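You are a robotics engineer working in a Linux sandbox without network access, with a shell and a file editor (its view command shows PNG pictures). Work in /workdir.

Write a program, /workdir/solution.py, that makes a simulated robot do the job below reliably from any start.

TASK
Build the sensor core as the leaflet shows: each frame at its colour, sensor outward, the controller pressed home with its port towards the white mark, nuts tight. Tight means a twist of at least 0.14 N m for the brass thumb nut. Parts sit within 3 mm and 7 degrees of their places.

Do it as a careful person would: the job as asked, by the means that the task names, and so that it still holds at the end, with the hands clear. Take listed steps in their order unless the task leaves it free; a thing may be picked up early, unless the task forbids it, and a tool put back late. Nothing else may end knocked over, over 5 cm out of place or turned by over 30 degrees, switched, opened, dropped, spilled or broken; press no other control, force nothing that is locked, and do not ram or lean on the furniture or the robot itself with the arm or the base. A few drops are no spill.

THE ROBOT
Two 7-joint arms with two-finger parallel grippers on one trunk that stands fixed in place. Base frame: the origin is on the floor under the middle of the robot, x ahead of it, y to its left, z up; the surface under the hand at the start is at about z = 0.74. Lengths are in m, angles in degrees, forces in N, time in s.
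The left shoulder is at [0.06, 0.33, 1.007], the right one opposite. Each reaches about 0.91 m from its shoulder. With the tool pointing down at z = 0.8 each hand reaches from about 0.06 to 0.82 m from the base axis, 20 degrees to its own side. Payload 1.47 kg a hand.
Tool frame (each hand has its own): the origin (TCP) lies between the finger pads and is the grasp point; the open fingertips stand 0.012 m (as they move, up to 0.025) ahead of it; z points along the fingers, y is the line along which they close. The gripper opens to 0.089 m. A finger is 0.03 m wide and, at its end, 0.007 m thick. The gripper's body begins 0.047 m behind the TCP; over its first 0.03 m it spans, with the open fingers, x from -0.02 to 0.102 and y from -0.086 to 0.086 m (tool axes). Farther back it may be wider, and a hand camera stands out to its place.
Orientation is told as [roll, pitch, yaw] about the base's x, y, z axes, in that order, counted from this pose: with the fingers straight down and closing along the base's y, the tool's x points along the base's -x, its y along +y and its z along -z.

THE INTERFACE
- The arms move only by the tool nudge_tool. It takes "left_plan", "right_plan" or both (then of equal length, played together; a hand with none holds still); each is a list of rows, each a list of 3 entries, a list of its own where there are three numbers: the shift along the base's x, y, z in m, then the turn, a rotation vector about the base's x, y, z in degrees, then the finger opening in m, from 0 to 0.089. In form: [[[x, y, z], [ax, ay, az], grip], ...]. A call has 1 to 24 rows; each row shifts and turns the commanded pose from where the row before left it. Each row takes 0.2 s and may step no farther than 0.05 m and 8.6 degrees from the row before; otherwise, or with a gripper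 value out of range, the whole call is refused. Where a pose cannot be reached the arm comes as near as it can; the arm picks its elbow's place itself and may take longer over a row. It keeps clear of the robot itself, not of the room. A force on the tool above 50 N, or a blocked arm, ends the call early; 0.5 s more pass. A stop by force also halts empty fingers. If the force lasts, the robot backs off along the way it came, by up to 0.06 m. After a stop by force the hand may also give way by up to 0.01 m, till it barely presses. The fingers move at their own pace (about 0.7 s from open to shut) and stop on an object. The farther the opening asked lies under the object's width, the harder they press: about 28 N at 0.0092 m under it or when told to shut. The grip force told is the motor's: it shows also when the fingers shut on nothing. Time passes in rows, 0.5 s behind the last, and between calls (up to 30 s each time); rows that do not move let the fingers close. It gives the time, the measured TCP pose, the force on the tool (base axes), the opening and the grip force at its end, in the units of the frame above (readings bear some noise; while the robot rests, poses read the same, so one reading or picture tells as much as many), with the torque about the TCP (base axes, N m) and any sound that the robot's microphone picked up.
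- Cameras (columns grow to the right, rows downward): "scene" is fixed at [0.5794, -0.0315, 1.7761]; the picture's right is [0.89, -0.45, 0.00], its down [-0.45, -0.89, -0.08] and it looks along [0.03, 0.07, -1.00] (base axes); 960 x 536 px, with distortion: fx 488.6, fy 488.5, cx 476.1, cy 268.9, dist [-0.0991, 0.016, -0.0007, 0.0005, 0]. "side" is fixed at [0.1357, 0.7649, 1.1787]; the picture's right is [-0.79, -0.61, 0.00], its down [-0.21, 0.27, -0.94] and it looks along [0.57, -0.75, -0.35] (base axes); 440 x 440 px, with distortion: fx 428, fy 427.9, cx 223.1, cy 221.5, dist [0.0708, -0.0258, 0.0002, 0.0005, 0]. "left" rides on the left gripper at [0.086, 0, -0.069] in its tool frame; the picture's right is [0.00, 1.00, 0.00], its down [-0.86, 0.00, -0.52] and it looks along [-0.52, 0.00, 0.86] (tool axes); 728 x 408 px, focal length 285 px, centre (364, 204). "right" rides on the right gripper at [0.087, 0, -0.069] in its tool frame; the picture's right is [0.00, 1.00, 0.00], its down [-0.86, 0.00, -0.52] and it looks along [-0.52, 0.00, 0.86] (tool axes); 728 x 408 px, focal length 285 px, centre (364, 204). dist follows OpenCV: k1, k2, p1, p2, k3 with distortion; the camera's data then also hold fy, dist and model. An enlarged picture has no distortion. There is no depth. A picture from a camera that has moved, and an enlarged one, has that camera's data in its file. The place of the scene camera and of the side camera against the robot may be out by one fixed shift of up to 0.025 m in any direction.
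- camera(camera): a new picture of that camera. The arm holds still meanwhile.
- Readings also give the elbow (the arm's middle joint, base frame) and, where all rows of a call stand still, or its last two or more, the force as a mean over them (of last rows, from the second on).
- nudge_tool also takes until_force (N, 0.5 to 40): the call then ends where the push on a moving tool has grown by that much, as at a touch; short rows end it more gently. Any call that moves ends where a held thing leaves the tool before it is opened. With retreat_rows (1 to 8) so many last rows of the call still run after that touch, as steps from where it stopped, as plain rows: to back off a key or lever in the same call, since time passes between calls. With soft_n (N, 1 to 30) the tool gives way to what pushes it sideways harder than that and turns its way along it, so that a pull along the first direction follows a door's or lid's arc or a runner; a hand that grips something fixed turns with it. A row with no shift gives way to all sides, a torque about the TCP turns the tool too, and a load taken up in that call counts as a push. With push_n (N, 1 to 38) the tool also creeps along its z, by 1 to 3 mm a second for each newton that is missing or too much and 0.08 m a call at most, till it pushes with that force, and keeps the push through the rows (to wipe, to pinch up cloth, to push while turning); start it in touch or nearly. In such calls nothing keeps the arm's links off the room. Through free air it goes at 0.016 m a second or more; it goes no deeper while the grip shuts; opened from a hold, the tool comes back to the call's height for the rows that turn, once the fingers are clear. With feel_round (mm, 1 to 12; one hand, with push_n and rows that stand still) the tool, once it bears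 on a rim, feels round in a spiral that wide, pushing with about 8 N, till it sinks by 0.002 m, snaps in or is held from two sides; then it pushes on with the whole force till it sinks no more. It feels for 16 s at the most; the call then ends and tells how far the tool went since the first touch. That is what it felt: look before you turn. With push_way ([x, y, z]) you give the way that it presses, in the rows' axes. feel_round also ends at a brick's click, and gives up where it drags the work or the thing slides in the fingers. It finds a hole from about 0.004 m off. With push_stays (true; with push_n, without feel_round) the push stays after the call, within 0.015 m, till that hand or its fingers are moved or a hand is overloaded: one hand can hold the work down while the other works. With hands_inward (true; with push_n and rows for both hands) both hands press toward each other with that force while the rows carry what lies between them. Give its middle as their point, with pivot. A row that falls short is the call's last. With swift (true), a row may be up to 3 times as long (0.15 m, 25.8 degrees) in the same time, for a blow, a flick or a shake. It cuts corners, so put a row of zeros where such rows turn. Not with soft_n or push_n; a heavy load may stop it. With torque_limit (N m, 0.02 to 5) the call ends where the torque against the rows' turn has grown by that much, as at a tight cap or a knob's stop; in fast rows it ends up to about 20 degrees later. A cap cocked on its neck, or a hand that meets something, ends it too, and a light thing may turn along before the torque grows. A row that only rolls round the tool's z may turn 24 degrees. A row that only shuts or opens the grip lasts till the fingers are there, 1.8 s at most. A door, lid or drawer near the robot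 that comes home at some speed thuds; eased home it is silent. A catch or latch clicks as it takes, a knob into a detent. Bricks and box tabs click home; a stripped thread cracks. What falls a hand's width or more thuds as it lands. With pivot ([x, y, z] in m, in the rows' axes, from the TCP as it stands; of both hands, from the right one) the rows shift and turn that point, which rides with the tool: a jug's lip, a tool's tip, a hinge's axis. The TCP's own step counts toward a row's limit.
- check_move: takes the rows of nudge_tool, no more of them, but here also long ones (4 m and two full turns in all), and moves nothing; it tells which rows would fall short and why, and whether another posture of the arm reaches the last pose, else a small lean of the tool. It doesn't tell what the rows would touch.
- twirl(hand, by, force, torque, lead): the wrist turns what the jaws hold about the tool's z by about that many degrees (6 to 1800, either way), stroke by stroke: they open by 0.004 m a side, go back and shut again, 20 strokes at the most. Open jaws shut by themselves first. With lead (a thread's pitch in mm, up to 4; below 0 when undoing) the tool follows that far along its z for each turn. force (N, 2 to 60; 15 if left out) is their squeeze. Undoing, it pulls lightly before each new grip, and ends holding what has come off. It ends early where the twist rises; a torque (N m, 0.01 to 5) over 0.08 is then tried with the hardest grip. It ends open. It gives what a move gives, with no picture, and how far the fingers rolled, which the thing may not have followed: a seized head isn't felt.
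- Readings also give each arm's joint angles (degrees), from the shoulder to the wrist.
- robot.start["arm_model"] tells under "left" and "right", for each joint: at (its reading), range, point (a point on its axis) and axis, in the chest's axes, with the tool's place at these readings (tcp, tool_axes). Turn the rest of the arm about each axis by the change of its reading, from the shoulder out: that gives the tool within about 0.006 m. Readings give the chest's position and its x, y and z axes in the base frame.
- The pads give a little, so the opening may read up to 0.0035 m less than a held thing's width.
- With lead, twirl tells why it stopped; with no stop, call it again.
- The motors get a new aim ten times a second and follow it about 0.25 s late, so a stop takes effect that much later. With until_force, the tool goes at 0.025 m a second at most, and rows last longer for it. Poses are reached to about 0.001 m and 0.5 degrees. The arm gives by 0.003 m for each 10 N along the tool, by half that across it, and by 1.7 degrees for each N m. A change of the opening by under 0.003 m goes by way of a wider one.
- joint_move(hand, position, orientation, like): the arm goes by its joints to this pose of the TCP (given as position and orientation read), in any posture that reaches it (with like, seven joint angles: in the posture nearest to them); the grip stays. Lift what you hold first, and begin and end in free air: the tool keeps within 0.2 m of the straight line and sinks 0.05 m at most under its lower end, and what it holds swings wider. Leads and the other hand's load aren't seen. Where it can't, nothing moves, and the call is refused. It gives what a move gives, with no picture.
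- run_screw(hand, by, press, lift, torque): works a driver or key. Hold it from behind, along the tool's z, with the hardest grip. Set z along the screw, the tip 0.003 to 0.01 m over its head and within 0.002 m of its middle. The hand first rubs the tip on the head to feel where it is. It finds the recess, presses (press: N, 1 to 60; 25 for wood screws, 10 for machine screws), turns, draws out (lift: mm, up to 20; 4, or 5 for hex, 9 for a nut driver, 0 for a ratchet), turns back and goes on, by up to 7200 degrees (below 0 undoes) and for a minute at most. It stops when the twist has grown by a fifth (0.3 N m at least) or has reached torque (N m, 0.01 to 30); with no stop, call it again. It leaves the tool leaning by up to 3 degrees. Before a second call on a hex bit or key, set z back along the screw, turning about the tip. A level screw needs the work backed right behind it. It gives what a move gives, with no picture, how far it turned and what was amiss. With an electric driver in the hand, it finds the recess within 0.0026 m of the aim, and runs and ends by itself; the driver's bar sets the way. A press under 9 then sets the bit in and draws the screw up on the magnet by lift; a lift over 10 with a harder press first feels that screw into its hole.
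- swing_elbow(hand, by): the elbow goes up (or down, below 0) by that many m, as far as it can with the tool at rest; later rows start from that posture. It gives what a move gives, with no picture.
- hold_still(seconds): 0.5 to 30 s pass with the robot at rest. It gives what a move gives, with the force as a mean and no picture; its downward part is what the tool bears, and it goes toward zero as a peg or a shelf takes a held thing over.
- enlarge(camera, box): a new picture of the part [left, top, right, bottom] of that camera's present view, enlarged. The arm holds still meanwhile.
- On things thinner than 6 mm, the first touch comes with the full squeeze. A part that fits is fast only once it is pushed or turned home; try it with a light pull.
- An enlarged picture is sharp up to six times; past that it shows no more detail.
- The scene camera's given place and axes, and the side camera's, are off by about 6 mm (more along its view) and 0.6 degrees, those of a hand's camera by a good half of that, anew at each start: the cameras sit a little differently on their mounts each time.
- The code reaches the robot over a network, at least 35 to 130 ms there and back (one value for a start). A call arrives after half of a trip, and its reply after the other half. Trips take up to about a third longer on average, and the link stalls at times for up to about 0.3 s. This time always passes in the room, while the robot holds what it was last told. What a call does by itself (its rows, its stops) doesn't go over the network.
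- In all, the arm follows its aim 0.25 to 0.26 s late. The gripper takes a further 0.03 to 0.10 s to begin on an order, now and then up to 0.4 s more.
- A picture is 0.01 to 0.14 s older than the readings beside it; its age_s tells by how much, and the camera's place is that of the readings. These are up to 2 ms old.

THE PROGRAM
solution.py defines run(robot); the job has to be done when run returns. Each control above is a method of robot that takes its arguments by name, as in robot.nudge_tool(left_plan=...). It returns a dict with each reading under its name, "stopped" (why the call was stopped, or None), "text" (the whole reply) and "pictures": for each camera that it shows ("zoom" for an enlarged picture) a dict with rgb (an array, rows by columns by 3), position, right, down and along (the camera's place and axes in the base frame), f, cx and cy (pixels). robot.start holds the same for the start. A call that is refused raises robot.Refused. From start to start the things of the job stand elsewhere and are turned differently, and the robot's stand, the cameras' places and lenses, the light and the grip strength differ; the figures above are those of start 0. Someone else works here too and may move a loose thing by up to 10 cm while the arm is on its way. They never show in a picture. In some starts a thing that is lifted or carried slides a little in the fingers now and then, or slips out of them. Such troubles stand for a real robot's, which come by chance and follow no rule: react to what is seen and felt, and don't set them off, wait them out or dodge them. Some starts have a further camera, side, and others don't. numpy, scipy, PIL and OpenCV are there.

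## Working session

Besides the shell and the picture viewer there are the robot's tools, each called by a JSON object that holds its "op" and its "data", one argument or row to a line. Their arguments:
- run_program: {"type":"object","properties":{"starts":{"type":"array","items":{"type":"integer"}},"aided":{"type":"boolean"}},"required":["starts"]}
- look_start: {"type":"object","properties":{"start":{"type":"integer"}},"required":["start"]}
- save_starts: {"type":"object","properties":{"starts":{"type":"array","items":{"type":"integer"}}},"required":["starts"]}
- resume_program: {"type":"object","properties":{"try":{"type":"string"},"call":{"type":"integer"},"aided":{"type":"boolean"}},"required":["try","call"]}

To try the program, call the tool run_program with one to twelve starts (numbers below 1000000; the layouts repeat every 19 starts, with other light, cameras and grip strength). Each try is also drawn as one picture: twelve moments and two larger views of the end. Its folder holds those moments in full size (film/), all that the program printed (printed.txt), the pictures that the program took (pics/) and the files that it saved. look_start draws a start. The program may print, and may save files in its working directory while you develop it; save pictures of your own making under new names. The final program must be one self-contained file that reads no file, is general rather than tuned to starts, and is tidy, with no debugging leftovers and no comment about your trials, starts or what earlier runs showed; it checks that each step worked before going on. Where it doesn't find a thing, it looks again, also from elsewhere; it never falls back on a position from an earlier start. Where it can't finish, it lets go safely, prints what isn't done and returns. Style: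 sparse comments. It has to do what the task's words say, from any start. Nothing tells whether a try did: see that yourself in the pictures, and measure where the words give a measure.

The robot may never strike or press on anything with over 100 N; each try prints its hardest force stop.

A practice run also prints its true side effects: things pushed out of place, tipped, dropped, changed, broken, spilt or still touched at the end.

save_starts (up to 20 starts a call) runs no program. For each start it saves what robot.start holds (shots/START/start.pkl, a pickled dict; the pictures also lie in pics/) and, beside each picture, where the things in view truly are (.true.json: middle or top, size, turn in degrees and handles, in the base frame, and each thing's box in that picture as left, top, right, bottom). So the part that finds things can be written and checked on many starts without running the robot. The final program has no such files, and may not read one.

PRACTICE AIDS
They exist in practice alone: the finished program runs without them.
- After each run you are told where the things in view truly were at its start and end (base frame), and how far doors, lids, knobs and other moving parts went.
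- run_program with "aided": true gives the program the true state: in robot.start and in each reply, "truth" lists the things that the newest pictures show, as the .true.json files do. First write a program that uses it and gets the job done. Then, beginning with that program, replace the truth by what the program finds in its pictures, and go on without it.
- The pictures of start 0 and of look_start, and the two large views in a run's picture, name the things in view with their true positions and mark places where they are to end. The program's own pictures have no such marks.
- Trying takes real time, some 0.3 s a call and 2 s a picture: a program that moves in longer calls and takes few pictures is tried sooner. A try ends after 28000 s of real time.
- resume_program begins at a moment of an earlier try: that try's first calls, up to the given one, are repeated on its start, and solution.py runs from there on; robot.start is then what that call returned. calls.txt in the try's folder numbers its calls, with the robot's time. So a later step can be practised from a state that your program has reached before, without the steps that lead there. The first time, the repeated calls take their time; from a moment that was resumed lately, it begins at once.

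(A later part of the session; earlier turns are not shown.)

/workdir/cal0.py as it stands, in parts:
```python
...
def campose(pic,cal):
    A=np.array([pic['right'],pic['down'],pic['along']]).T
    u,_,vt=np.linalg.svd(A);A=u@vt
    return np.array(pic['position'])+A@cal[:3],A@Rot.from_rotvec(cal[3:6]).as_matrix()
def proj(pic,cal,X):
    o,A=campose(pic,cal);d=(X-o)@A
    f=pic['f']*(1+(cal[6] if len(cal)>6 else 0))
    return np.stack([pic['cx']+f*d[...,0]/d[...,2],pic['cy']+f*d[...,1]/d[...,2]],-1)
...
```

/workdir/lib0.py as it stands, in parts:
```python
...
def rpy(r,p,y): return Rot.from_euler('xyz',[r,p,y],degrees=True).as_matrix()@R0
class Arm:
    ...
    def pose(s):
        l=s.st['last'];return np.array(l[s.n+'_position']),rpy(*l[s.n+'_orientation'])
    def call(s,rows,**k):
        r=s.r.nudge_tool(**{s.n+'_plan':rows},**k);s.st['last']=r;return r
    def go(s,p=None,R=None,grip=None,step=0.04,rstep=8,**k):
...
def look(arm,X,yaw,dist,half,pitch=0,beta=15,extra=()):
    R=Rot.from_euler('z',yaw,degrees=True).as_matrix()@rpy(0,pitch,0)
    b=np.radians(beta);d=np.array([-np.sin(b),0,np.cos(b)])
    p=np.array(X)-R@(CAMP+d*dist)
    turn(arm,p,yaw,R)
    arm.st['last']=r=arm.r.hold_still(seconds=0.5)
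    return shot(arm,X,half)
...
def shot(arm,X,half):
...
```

View /workdir/v/a.png

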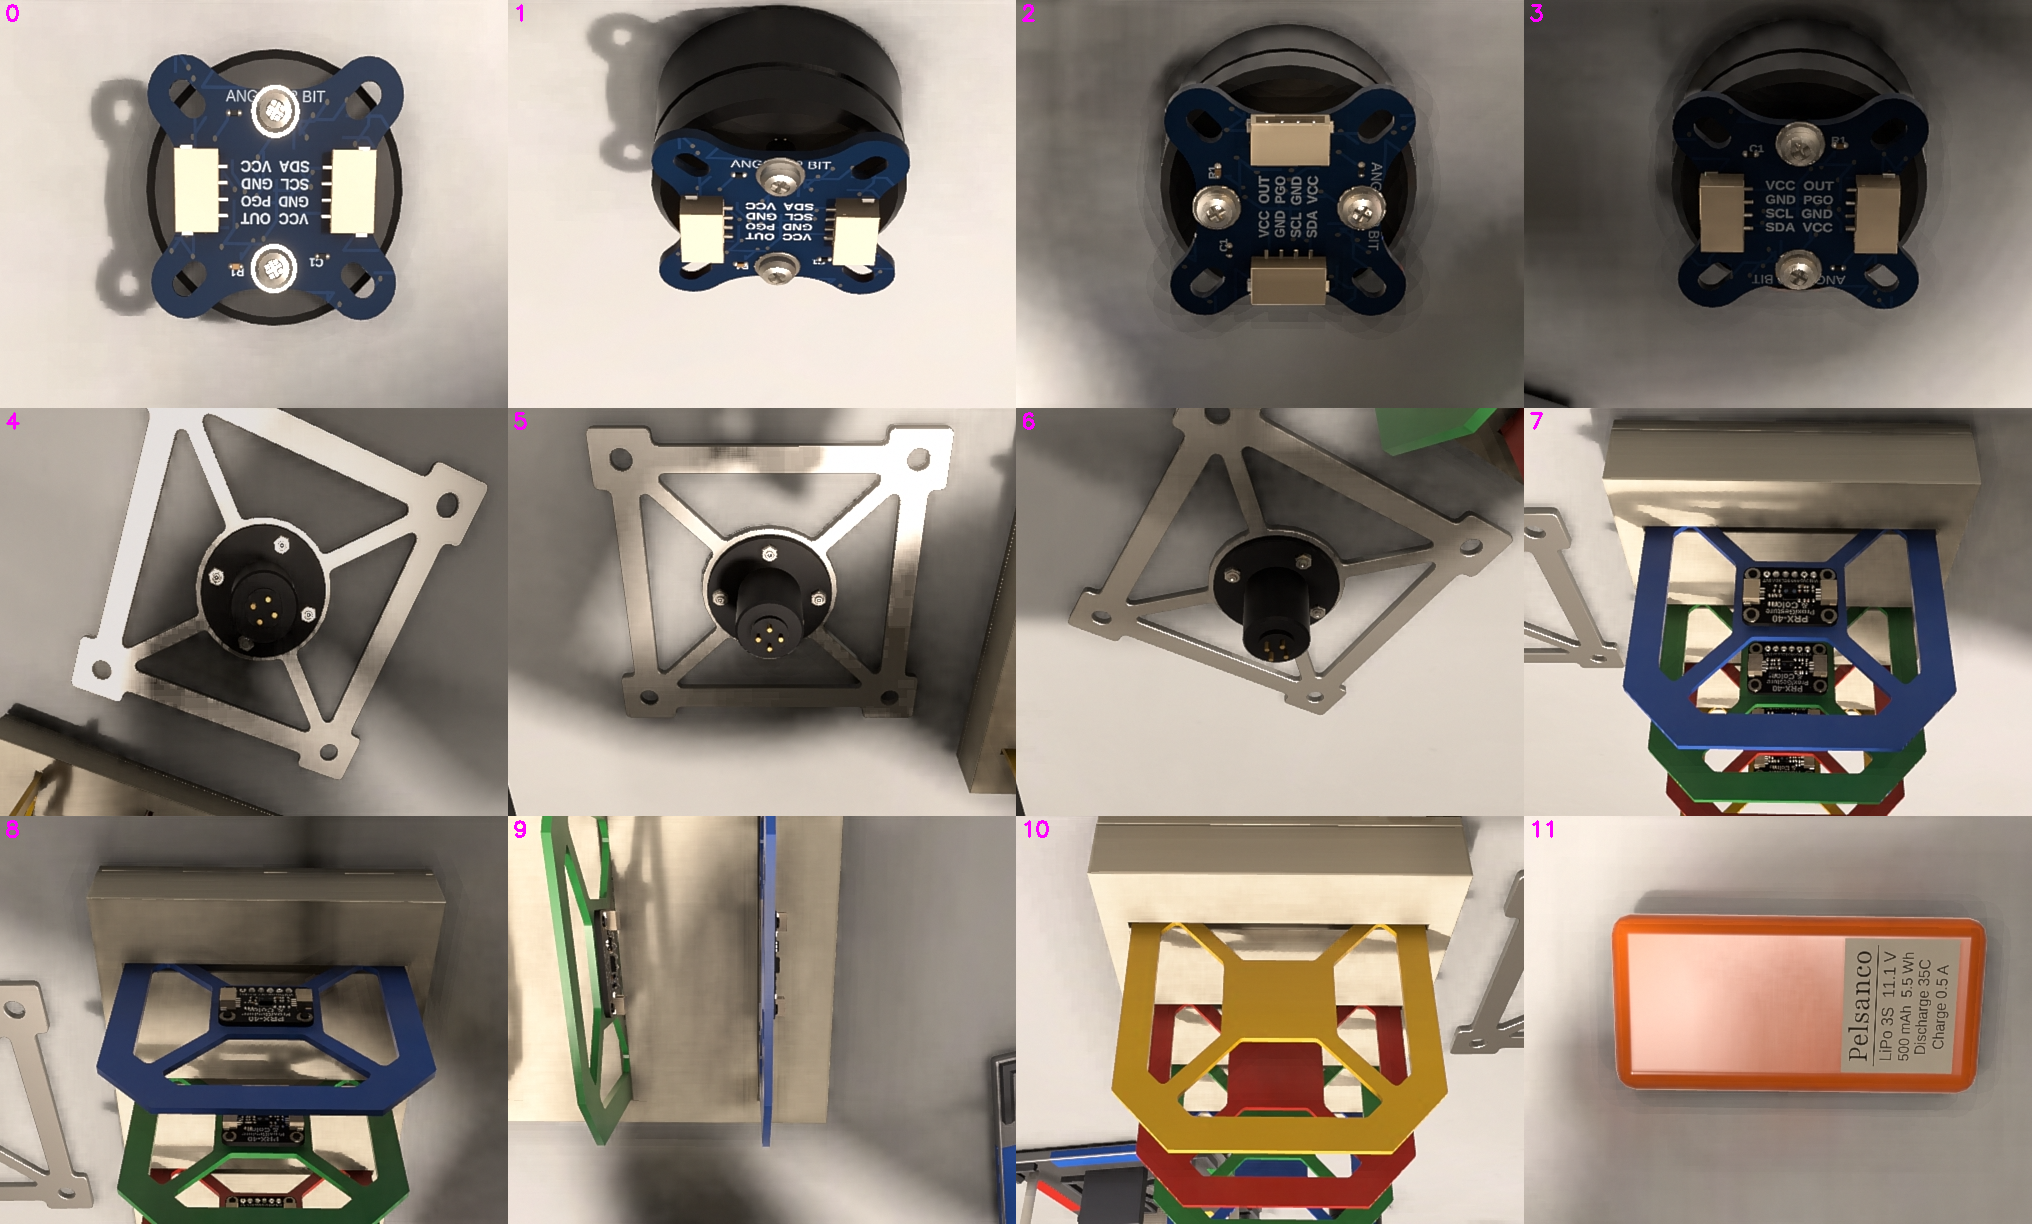

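View /workdir/v/b.png

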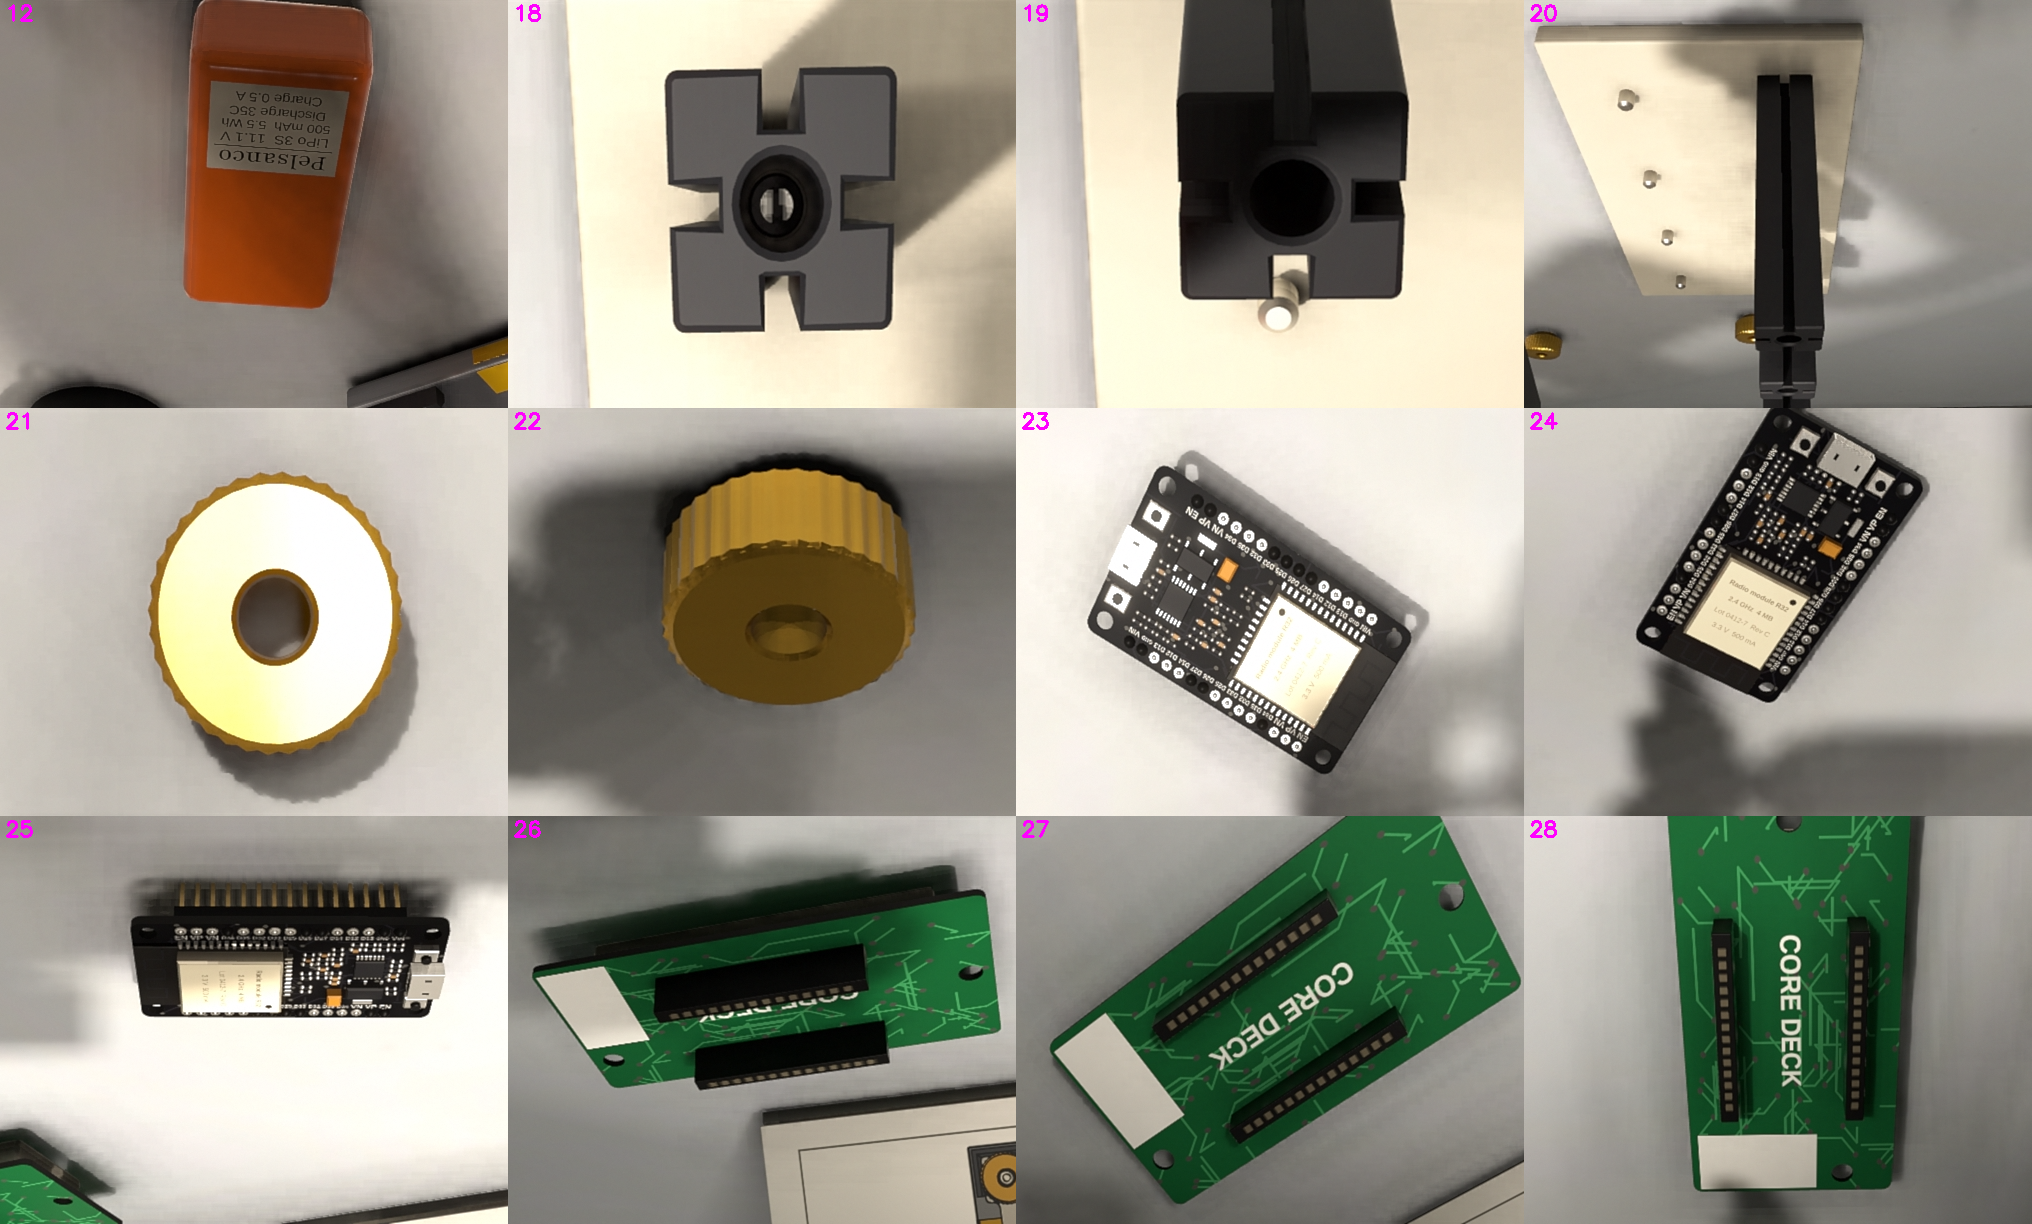

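```bash
cd /workdir; cp runs/006_start3/log.pkl parts3.pkl; cp calx.pkl calL3.pkl; python3 cal0.py r3.pkl 0 | sed -n 6,12p | cut -c1-170; cp calx.pkl calR3.pkl
cat lib0.py - > solution.py <<'E'
def run(robot):
    st={'last':robot.start};L=Arm(robot,'left',st);R=Arm(robot,'right',st)
    R.go([0.40,-0.25,1.05],rpy(0,0,-90));R.yaw=-90
    L.go([0.45,0.15,0.95],rpy(0,0,0))
    X=[0.42,0.15,1.0]
    look(R,X,-90,0.3,0.11,100,10)
    st['log'][-1]['other']=L.pose()
    L.go(None,rpy(0,0,90))
    X=[0.45,0.15,0.99]
    look(R,X,-90,0.3,0.07,100,10)
    st['log'][-1]['other']=L.pose()
    for g in (0.06,0.045,0.03,0.018,0.0):
        r=L.call([[[0,0,0],[0,0,0],g]]);L.grip=g
        print(g,r['left_finger_gap'],r['left_grip_force'],r['time'])
        shot(R,X,0.07);st['log'][-1]['other']=L.pose()
    R.go([0.40,-0.25,1.05],rpy(0,0,-90))
    pickle.dump(st['log'],open('log.pkl','wb'))
    c=np.array([0.42277,0.1241,0]);a=np.radians(-78.7);e=np.array([np.cos(a),np.sin(a),0])
    g=c-e*0.039
    L.go(g+[0,0,0.93],rpy(0,0,191.3),0.02)
    L.go(g+[0,0,0.93])
    robot.camera(camera='left')
    r=L.go(g+[0,0,0.79],until_force=5)
    robot.camera(camera='left')
    r=L.call([[[0,0,0],[0,0,0],0.]]);L.grip=0;print(r['left_finger_gap'],r['left_grip_force'],r['left_ft_force'])
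    for i in range(6):
        r=L.call([[[0,0,0.002],[0,0,0],0.]]+[[[0,0,0],[0,0,0],0.]]*3);print(r['left_position'],r['left_finger_gap'],r['left_ft_force'],r['left_torque'])
        if abs(r['left_ft_force'][2])>15:break
    print(r['text'])
    robot.camera(camera='left')
E
```

```text
3 636 0.243 [-1.36  0.62 -0.39] [ 0.151 -0.211  0.418] [0.42331 0.12548 0.74799] [-7.907e+01 -1.000e-02 -1.200e-01] [29.65 51.13 61.  ]
519 0.17 [0.01 0.01] [ 0.08614684  0.00141922 -0.07002547] [-5.167e-01 -4.000e-04  8.562e-01]
543 0.19 [ 0.01 -0.07] [ 0.08613534  0.00151086 -0.06940029] [-0.5172 -0.0009  0.8559]
543 0.32 [0.03 0.03] [ 0.08786608  0.00081397 -0.06965673] [-0.5169 -0.0009  0.856 ]
538 0.17 [-0.03 -0.01] [ 0.08749171 -0.00132553 -0.06971372] [-5.179e-01 -1.000e-04  8.554e-01]
543 0.26 [-0.02  0.06] [ 0.08533384 -0.00081885 -0.06955117] [-5.171e-01  5.000e-04  8.560e-01]
```

{"op": "run_program", "data": {
  "starts": [3]
}}

```text
start 3: the program ran to its end; ended at 43 s after 33 calls; force stops 0; side effects: co base is still touched; picture: runs/007_start3/film.png
truly, at the start (base frame, m): core base middle [0.423, 0.124, 0.793], turned -79.0 degrees; yellow sensor frame middle [0.512, 0.404, 0.786], turned -2.0 degrees; red sensor frame middle [0.51, 0.36, 0.786], turned -2.0 degrees; green sensor frame middle [0.508, 0.316, 0.786], turned -2.0 degrees; blue sensor frame middle [0.507, 0.272, 0.786], turned -2.0 degrees; black corner post middle [0.581, -0.089, 0.79], turned -93.0 degrees; black corner post middle [0.578, -0.137, 0.79], turned -93.0 degrees; black corner post middle [0.576, -0.185, 0.79], turned -93.0 degrees; black corner post middle [0.574, -0.233, 0.79], turned -93.0 degrees; orange battery pack middle [0.481, -0.004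, 0.748], turned -117.0 degrees; drive motor middle [0.557, 0.072, 0.753], turned -57.0 degrees; green deck board middle [0.732, -0.13, 0.755], turned -86.0 degrees; top frame middle [0.64, 0.347, 0.755], turned -91.0 degrees; brass thumb nut middle [0.421, -0.112, 0.746], turned -81.0 degrees; brass thumb nut middle [0.357, -0.077, 0.746], turned 173.0 degrees; brass thumb nut middle [0.416, -0.329, 0.746], turned -73.0 degrees
truly, at the end (base frame, m): core base middle [0.424, 0.124, 0.801], turned -78.0 degrees; yellow sensor frame middle [0.512, 0.404, 0.786], turned -2.0 degrees; red sensor frame middle [0.51, 0.36, 0.786], turned -2.0 degrees; green sensor frame middle [0.508, 0.316, 0.786], turned -2.0 degrees; blue sensor frame middle [0.507, 0.272, 0.786], turned -2.0 degrees; black corner post middle [0.581, -0.089, 0.79], turned -93.0 degrees; black corner post middle [0.578, -0.137, 0.79], turned -93.0 degrees; black corner post middle [0.576, -0.185, 0.79], turned -93.0 degrees; black corner post middle [0.574, -0.233, 0.79], turned -93.0 degrees; orange battery pack middle [0.481, -0.004, 0.748], turned -117.0 degrees; drive motor middle [0.557, 0.072, 0.753], turned -57.0 degrees; green deck board middle [0.732, -0.13, 0.755], turned -86.0 degrees; top frame middle [0.64, 0.347, 0.755], turned -91.0 degrees; brass thumb nut middle [0.421, -0.112, 0.746], turned -81.0 degrees; brass thumb nut middle [0.357, -0.077, 0.746], turned 173.0 degrees; brass thumb nut middle [0.416, -0.329, 0.746], turned -73.0 degrees
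right go [ 0.4  -0.25  1.05] err [-0.4 -0.9  1.6] [0.2 0.  0.2] F [-0.2, 0.0, -0.2] gap 0.0889 None t 3.0 []
left go [0.45 0.15 0.95] err [1.  0.4 0.7] [0.2 0.1 0.1] F [0.2, 0.2, -0.6] gap 0.0887 None t 4.2 []
right go [ 0.42   -0.067   0.9268] err [ 0.6  0.8 -1.9] [-0.2 -0.1  0.2] F [0.1, 0.4, 0.2] gap 0.0889 None t 7.5 []
left go [0.4504 0.1504 0.9507] err [-0.6 -0.4 -0.6] [0.1 0.1 0.1] F [-0.6, 0.5, 0.6] gap 0.0887 None t 11.7 []
right go [ 0.45   -0.067   0.9168] err [-1.  -0.8 -0.2] [-0.1 -0.1 -0.2] F [0.1, 0.4, 1.0] gap 0.0889 None t 12.7 []
0.06 0.06 0.1 15.1
0.045 0.0448 0.1 16.2
0.03 0.0303 0.1 17.3
0.018 0.0181 0.1 18.4
0.0 0.0 22.6 19.5
right go [ 0.4  -0.25  1.05] err [0.3 0.4 0.9] [ 0.2 -0.2 -0. ] F [-1.3, -0.1, 0.0] gap 0.0889 None t 22.9 []
left go [0.4151 0.1623 0.93  ] err [0.5 0.5 0.5] [-0.1 -0.  -0.1] F [0.1, -0.4, -0.4] gap 0.0201 None t 26.1 []
left go [0.4151 0.1623 0.93  ] err [-0.5  0.4  0.4] [ 0.  -0.  -0.1] F [-0.6, 0.4, -0.8] gap 0.0201 None t 26.9 []
left go [0.4151 0.1623 0.79  ] err [ 0.1 -0.5  0.5] [-0.  -0.   0.5] F [-0.6, 0.9, 0.3] gap 0.0201 None t 33.2 []
0.0072 27.7 [-0.1, -0.4, 1.0]
[0.4151, 0.1627, 0.7912] 0.007 [-1.5, -0.2, -2.5] [0.08, -0.01, -0.13]
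[0.4157, 0.1622, 0.7921] 0.0073 [-0.6, -0.7, -5.8] [0.18, 0.08, 0.03]
[0.4157, 0.162, 0.7937] 0.0073 [0.9, -0.1, -7.1] [0.29, 0.05, 0.02]
[0.4156, 0.1615, 0.7952] 0.0073 [0.3, 0.0, -7.4] [0.27, 0.04, 0.02]
[0.4154, 0.1619, 0.7972] 0.0073 [-1.1, -0.5, -8.4] [0.23, 0.05, -0.01]
[0.4152, 0.1623, 0.7991] 0.0073 [0.1, -0.1, -7.9] [0.27, 0.08, 0.0]
time: 42.9
left_position: [0.4152, 0.1623, 0.7991]
left_orientation: [-0.4, 0.0, -168.4]
left_ft_force: [0.1, -0.1, -7.9]
left_mean force: [-0.35, 0.17, -7.57]
left_torque: [0.27, 0.08, 0.0]
left_finger_gap: 0.0073
left_grip_force: 28.5
left_joint angles: [61.9, 4.6, -36.0, 144.4, 4.4, 32.3, 33.8]
left_elbow: [0.1215, 0.2856, 1.2923]
right_position: [0.4002, -0.2493, 1.0505]
right_orientation: [0.0, 0.2, -89.9]
right_ft_force: [0.5, 0.1, 0.0]
right_mean force: [0.05, 0.01, 0.06]
right_torque: [0.0, 0.03, 0.01]
right_finger_gap: 0.0889
right_grip_force: 0.0
right_joint angles: [26.7, -25.8, -10.8, 127.5, -4.6, 77.9, -72.2]
right_elbow: [-0.0125, -0.3761, 1.2936]
left joints allow a turn about the tool's z of: [210.0, -180.0]
chest position: [-0.0, 0.0, 1.0069]
chest axes: [[1.0, 0.0, -0.0001], [0.0, 1.0, 0.0], [0.0001, 0.0, 1.0]]
```

```bash
cd /workdir; python3 - <<'E'
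import pickle,numpy as np,cv2
from lib0 import *
np.set_printoptions(suppress=True,linewidth=150)
log=pickle.load(open('parts3.pkl','rb'))+pickle.load(open('runs/005_start3/log.pkl','rb'))
for arm in('left','right'):
    L=[l for l in log if l['arm']==arm]
    A=np.vstack([np.hstack([l['R'],np.eye(3)]) for l in L]);b=np.concatenate([l['pic']['position']-l['p'] for l in L])
    x=np.linalg.lstsq(A,b,rcond=None)[0];print(arm,(x*1e3).round(2),((A@x-b).reshape(-1,3).std(0)*1e3).round(2))
    Rc=[Rot.from_matrix(l['R'].T@np.array([l['pic'][k] for k in('right','down','along')]).T) for l in L]
    m=Rot.concatenate(Rc).mean();print(m.as_matrix().round(4),np.array([(r*m.inv()).as_rotvec(degrees=True) for r in Rc]).std(0))
for i in range(19):
    s=pickle.load(open(f'shots/{i}/start.pkl','rb'))
    print(i,*[((s['pictures'][a]['position']-s[a+'_position']-rpy(*s[a+'_orientation'])@[.0865,0,-.0695])*1e3).round(1) for a in('left','right')],*[((np.array(s['arm_model'][a]['tcp'])+s['chest position']-s[a+'_position'])*1e3).round(1) for a in('left','right')])
E
cat > ortho.py <<'E'
import pickle,numpy as np,cv2
from cal0 import *
CAL={'left':pickle.load(open('calL3.pkl','rb'))[:7],'right':pickle.load(open('calR3.pkl','rb'))[:7]}
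def ortho(l,o,ex,ey,rx,ry,res,grid=5,cal=None,gamma=0.6):
    xs=np.arange(rx[0],rx[1],res);ys=np.arange(ry[1],ry[0],-res)
    X=np.array(o)+1e-3*(xs[None,:,None]*np.array(ex)+ys[:,None,None]*np.array(ey))
    u=proj(l['pic'],CAL[l['arm']] if cal is None else cal,X).astype(np.float32)-0.5
    im=cv2.remap(l['pic']['rgb'],u[...,0],u[...,1],cv2.INTER_CUBIC)[...,::-1]
    im=(255*(im/255.)**gamma).astype(np.uint8);o2=im.copy()
    for g in range(-200,200,grid):
        c=int(round((g-rx[0])/res));r=int(round((ry[1]-g)/res))
        cv2.line(o2,(c,0),(c,9999),(0,255,255),1);cv2.line(o2,(0,r),(9999,r),(0,255,255),1)
    im=cv2.addWeighted(im,.75,o2,.25,0)
    for g in range(-200,200,grid*2):
        c=int(round((g-rx[0])/res));r=int(round((ry[1]-g)/res))
        cv2.putText(im,str(g),(c-8,10),0,.38,(255,0,255),1);cv2.putText(im,str(g),(0,r+4),0,.38,(255,0,255),1)
    return im
def tile(ims,out,cols):
    h=max(i.shape[0] for i in ims);w=max(i.shape[1] for i in ims)
    M=np.zeros((((len(ims)+cols-1)//cols)*h,cols*w,3),np.uint8)
    for k,i in enumerate(ims): M[(k//cols)*h:(k//cols)*h+i.shape[0],(k%cols)*w:(k%cols)*w+i.shape[1]]=i
    cv2.imwrite(out,M)
E
python3 - <<'E'
from ortho import *
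log=pickle.load(open('runs/007_start3/log.pkl','rb'))
ims=[]
for k in (0,1,2,4,5,6):
    l=log[k];p,R=l['other'];p=p+[0.0005,0.0014,-0.0007]
    if k==0: ims.append(ortho(l,p,R[:,0],R[:,2],(-60,140),(-150,35),0.36,10,gamma=.45))
    else: ims.append(ortho(l,p,R[:,1],R[:,2],(-90,90),(-100,35),0.3,10,gamma=.45))
tile(ims,'v/a.png',3)
E
```

```text
left [ 86.61  -0.09 -69.15   0.11   0.1    0.37] [0.14 0.17 0.21]
[[-0.0005 -0.856  -0.517 ]
 [ 1.     -0.0004 -0.0003]
 [ 0.0001 -0.517   0.856 ]] [0.04270767 0.04650179 0.02396472]
right [ 86.71   0.03 -69.39   0.51   1.53   0.23] [0.15 0.17 0.14]
[[-0.0004 -0.8558 -0.5173]
 [ 1.     -0.     -0.0007]
 [ 0.0006 -0.5173  0.8558]] [0.04984382 0.03667091 0.02413375]
0 [ 0.4 -0.2 -0.2] [1.1 0.9 0. ] [ 0.3 -0.4 -0.2] [-0.  -0.1 -0.2]
1 [-0.3 -0.1  0. ] [-0.9  0.4 -0.5] [ 0.1 -0.3 -0.1] [-0.1 -0.1 -0.1]
2 [-0.4  0.4 -0.1] [-0.7  1.  -0.1] [ 0.  -0.1 -0.1] [-0.1 -0.1 -0.1]
3 [-0.2 -0.1  0.1] [0.5 1.5 0.3] [-0.2 -0.1  0.1] [ 0.  -0.1 -0.1]
4 [ 0.   0.1 -0. ] [ 0.7 -0.4  0.3] [ 0.1  0.  -0.2] [ 0.   0.  -0.2]
5 [-0.1 -0.1 -0.1] [-1.6  0.3 -0.1] [ 0.2 -0.4 -0. ] [ 0.3 -0.1 -0.1]
6 [-0.1  0.  -0.1] [0.4 1.5 0. ] [ 0.  -0.2  0.1] [-0.1  0.   0. ]
7 [0.  0.4 0.1] [0.3 1.  0.2] [0.1 0.1 0. ] [-0.1  0.  -0.1]
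8 [-0.1  0.   0.2] [0.  1.3 0. ] [-0.1  0.   0.1] [ 0.   0.1 -0.1]
9 [-0.1 -0.  -0.3] [ 0.7 -0.4  0.2] [ 0.2 -0.3 -0.1] [-0.1 -0.2  0. ]
10 [-0.1  0.  -0.1] [0.3 1.3 0.1] [-0.2 -0.1 -0.1] [-0.3  0.  -0.1]
11 [-0.4 -0.1  0. ] [-1.6 -0.2  0.1] [ 0.  -0.1 -0.1] [-0.3 -0.1 -0.2]
12 [-0.1  0.3 -0. ] [-1.2  1.2 -0.1] [0.2 0.  0.2] [-0.1  0.   0.1]
13 [-0.2  0.2 -0. ] [-1.2  0.8  0.1] [ 0.  -0.1  0.1] [-0.1 -0.3 -0. ]
14 [-0.3  0.3 -0. ] [-1.7  0.4  0.1] [ 0.  -0.2  0. ] [-0.2 -0.4  0.1]
15 [-0.1  0.  -0.1] [-0.6  1.1  0.1] [ 0.1 -0.1 -0.1] [-0.2  0.1  0. ]
16 [-0.2  0.1 -0.2] [-1.1  0.7  0.1] [-0.1 -0.2  0. ] [-0.4 -0.1  0. ]
17 [ 0.   0.1 -0.3] [-0.   1.4  0.1] [ 0.1  0.  -0.1] [ 0.  -0.1 -0.1]
18 [-0.2 -0.1  0.1] [-0.8 -1.2  0.3] [ 0.1 -0.1 -0.1] [-0.1  0.  -0.1]
```

View /workdir/v/a.png

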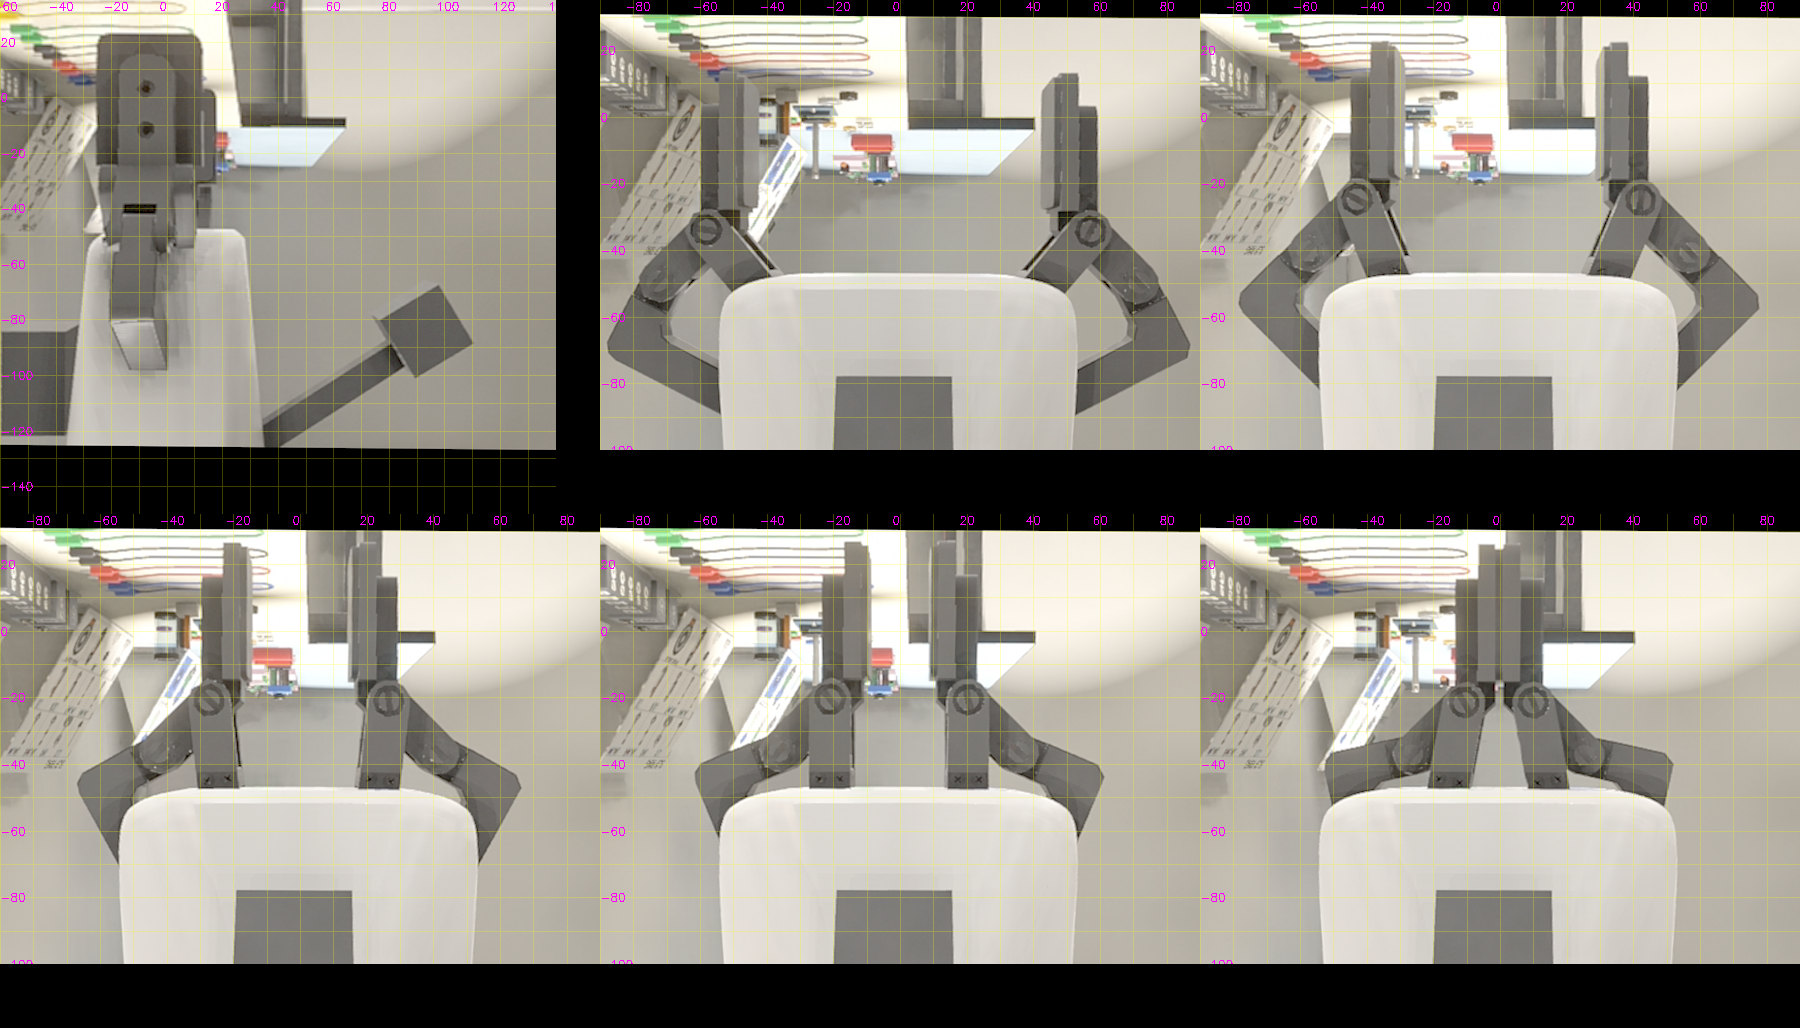

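```bash
cd /workdir; cat > meas.py <<'E'
from ortho import *
B=pickle.load(open('runs/005_start3/log.pkl','rb'));P=pickle.load(open('parts3.pkl','rb'))
for l in P:
    if l['arm']=='right': l['pic']['position']=l['pic']['position']-np.array([.5,1.5,.23])*1e-3
def top(l,c,yaw,z,rx,ry,res,grid=5,**k):
    R=Rz(np.radians(yaw));return ortho(l,[c[0],c[1],z],R[:,0],R[:,1],rx,ry,res,grid,**k)
def tri(obs):
    A=[];b=[]
    for l,u,v in obs:
        o,R=campose(l['pic'],CAL[l['arm']]);p=l['pic'];d=R@[(u-p['cx'])/p['f'],(v-p['cy'])/p['f'],1];d/=np.linalg.norm(d);M=np.eye(3)-np.outer(d,d);A.append(M);b.append(M@o)
    return np.linalg.lstsq(np.vstack(A),np.concatenate(b),rcond=None)[0]
def sweep(ls,c,yaw,box,zs,res=0.1):
    out=[]
    for z in zs:
        R=Rz(np.radians(yaw));xs=np.arange(box[0],box[1],res);ys=np.arange(box[2],box[3],res)
        X=np.array([c[0],c[1],z])+1e-3*(xs[None,:,None]*R[:,0]+ys[:,None,None]*R[:,1]);G=[]
        for l in ls:
            u=proj(l['pic'],CAL[l['arm']],X).astype(np.float32)-.5
            g=np.log(cv2.remap(l['pic']['rgb'],u[...,0],u[...,1],cv2.INTER_CUBIC).astype(np.float32).mean(2)+10);g=cv2.GaussianBlur(g,(0,0),2);g=np.hypot(*np.gradient(g));g-=g.mean();G.append(g/np.linalg.norm(g))
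        out.append((np.sum(G,0)**2).sum()/len(G)**2)
    k=np.argmax(out);return round(zs[k],4),round(out[k],2)
E
python3 - <<'E'
from meas import *
c=(0.42277,0.1241);y=-78.7
zs=np.arange(0.745,0.79,0.0002)
print('pinW',sweep(B,c,y,(35,43,9,17),np.arange(.77,.79,.0002)),'ring',sweep(B,c,y,(-22,22,20,44),zs,.2),'corner',sweep(B,c,y,(40,63,57,63),zs))
ims=[top(B[0],c,y,0.7488,(-66,66),(-66,66),0.15),top(B[4],c,y,0.7518,(-66,66),(-66,66),0.15)]
tile(ims,'v/a.png',2)
R=Rz(np.radians(y));o=np.array([*c,0.74])
ims=[ortho(B[5],o+R@[0,.049,0],R[:,0],[0,0,1],(-66,66),(0,112),0.2),ortho(B[3],o+R@[.039,0,0],R[:,1],[0,0,1],(-66,66),(0,112),0.2),ortho(B[7],o+R@[-.039,0,0],R[:,1],[0,0,1],(-66,66),(0,112),0.2)]
tile(ims,'v/b.png',3)
E
```

```text
pinW (np.float64(0.7864), np.float32(0.4)) ring (np.float64(0.7498), np.float32(0.72)) corner (np.float64(0.7528), np.float32(0.38))
```

View /workdir/v/a.png

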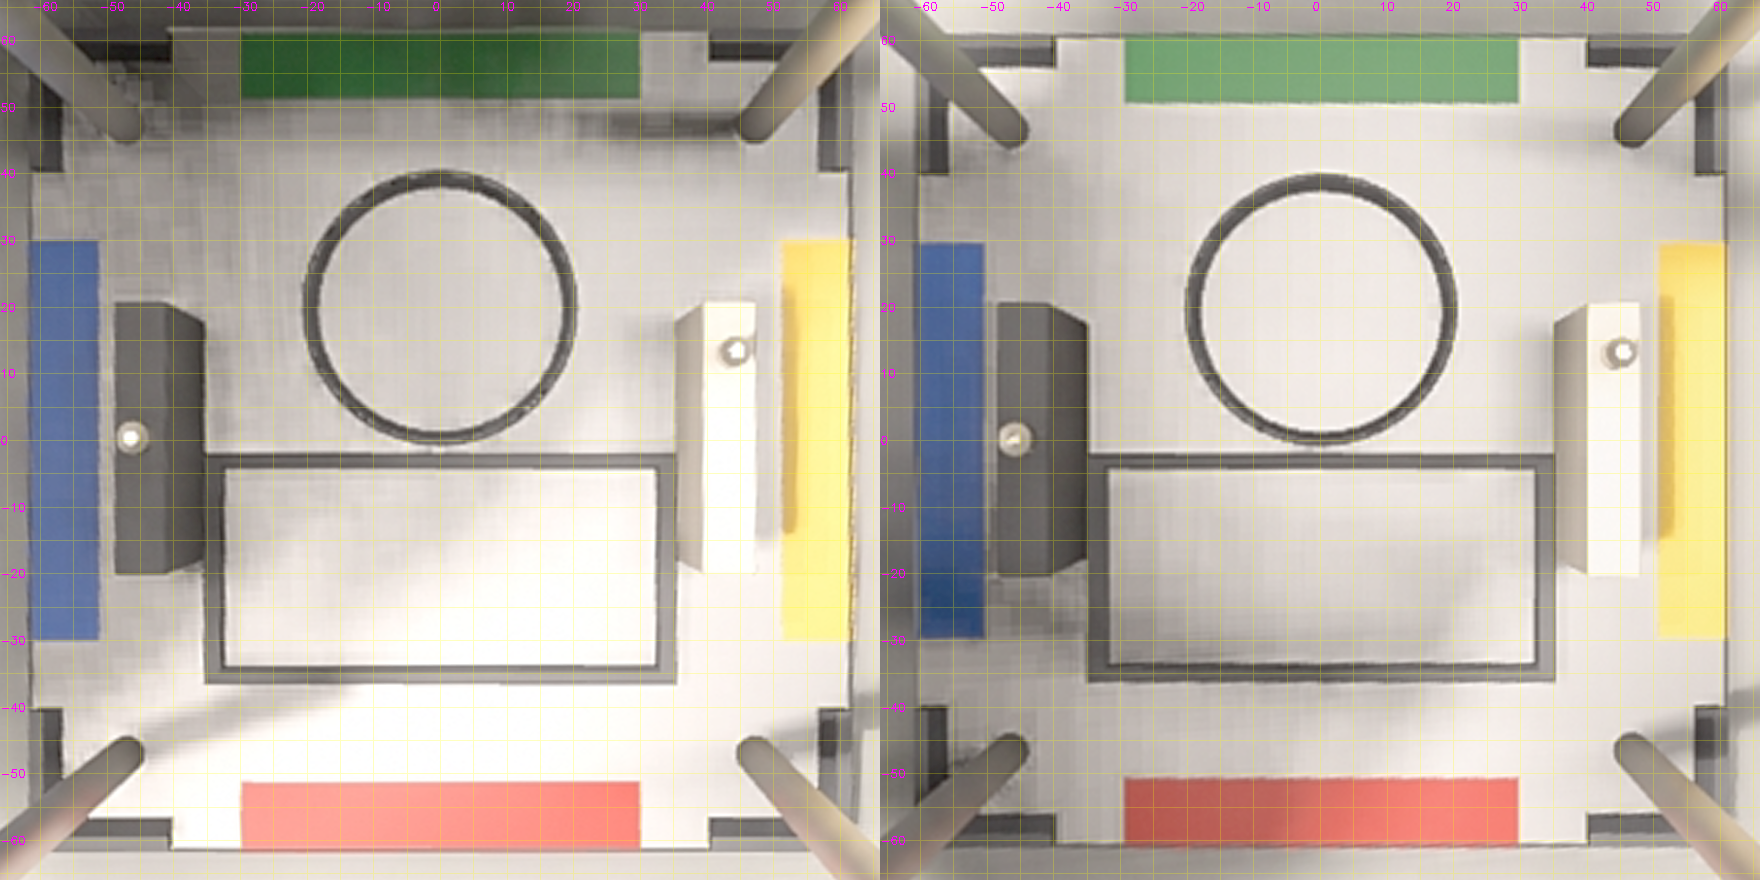

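View /workdir/v/b.png

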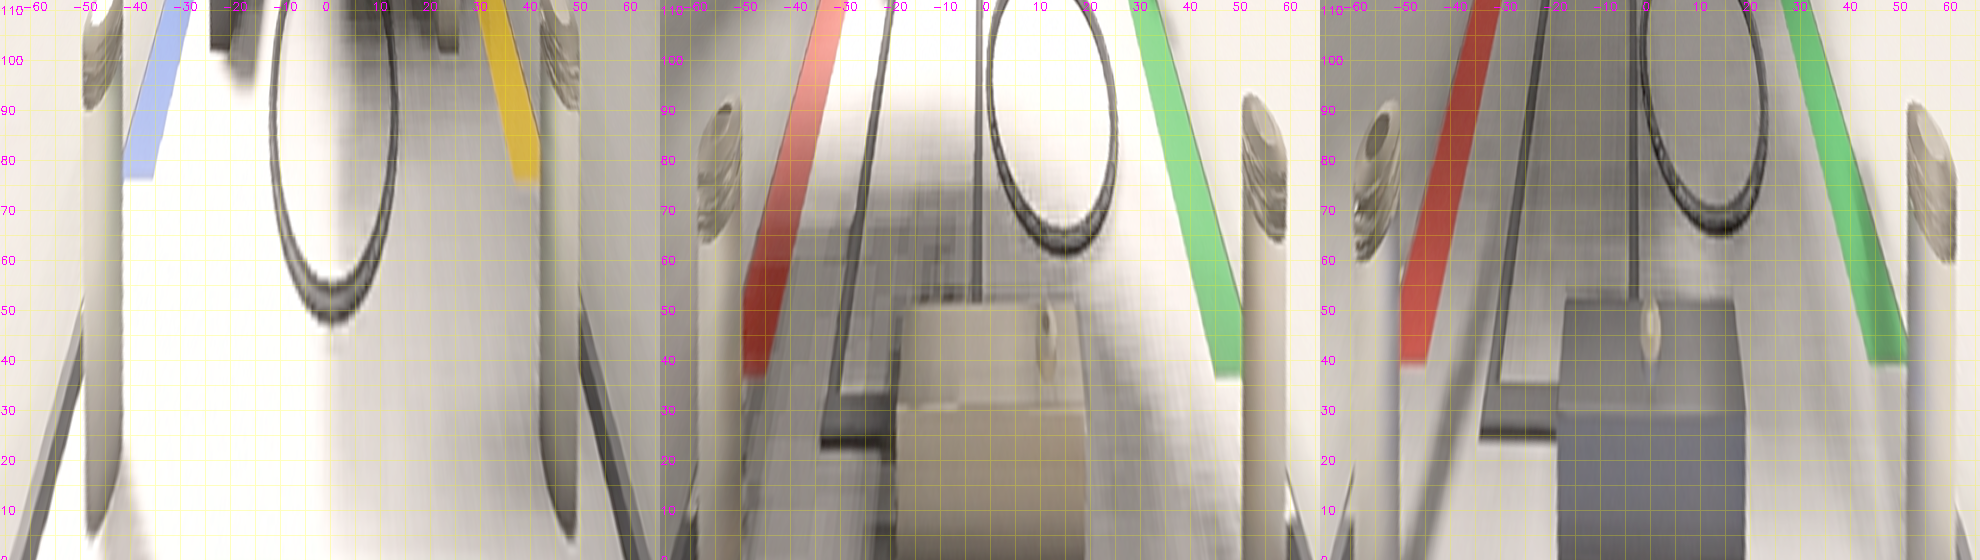

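```bash
cd /workdir; python3 - <<'E'
from meas import *
zs=np.arange(0.741,0.775,0.0002)
d=(0.732,-0.130);dy=-86
print('deck board',sweep(P[26:29],d,dy,(25,46,-24,24),zs),'socket',sweep(P[26:29],d,dy,(-22,18,11.8,13.6),zs,.05))
c=(0.659,-0.012)
print('ctl',sweep(P[23:26],c,0,(-25,25,-25,25),zs))
m=(0.557,0.072)
print('motor pcb',sweep(P[0:4],m,-57,(-4,4,-5,5),zs,.05),'conn',sweep(P[0:4],m,-57,(7,14,-6,6),zs,.05))
t=(0.64,0.347)
print('top',sweep(P[4:7],t,-91,(-57,57,25,57),zs,.2),'pins',sweep(P[4:7],t,-91,(-5,5,-5,5),zs,.1),'flange',sweep(P[4:7],t,-91,(10,20,-6,6),zs,.1))
print('bat',sweep(P[11:13],(.481,-.004),-117,(5,28,-10,10),zs),'nut',sweep(P[21:23],(.421,-.112),0,(-6,6,-6,6),zs))
ims=[top(P[27],d,dy,0.7516,(-48,48),(-28,28),0.1),top(P[28],d,dy,0.7601,(-48,48),(-28,28),0.1),top(P[23],c,148,0.7505,(-32,32),(-22,22),0.08),top(P[11],(.481,-.004),-117,.756,(-36,36),(-20,20),.08)]
tile(ims,'v/a.png',2)
R=Rz(np.radians(-2))
ims=[top(P[0],m,-57,0.764,(-22,22),(-22,22),0.08),top(P[18],(.581,-.089),-93,.832,(-11,11),(-11,11),.04,1),top(P[21],(.421,-.112),0,.7525,(-13,13),(-13,13),.05,1),
top(P[5],t,-91,.743,(-60,60),(-60,60),.2),ortho(P[7],[.507,.272,.744]+R@[0,-.0025,0],R[:,0],[0,0,1],(-48,48),(0,90),.15),ortho(P[10],[.512,.404,.744]+R@[0,.0025,0],R[:,0],[0,0,1],(-48,48),(0,90),.15)]
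tile(ims,'v/b.png',3)
E
```

```text
deck board (np.float64(0.7506), np.float32(0.82)) socket (np.float64(0.7592), np.float32(0.69))
ctl (np.float64(0.7488), np.float32(0.68))
motor pcb (np.float64(0.7642), np.float32(0.54)) conn (np.float64(0.7674), np.float32(0.59))
top (np.float64(0.7428), np.float32(0.51)) pins (np.float64(0.775), np.float32(0.64)) flange (np.float64(0.7488), np.float32(0.65))
bat (np.float64(0.7564), np.float32(0.76)) nut (np.float64(0.7526), np.float32(0.77))
```

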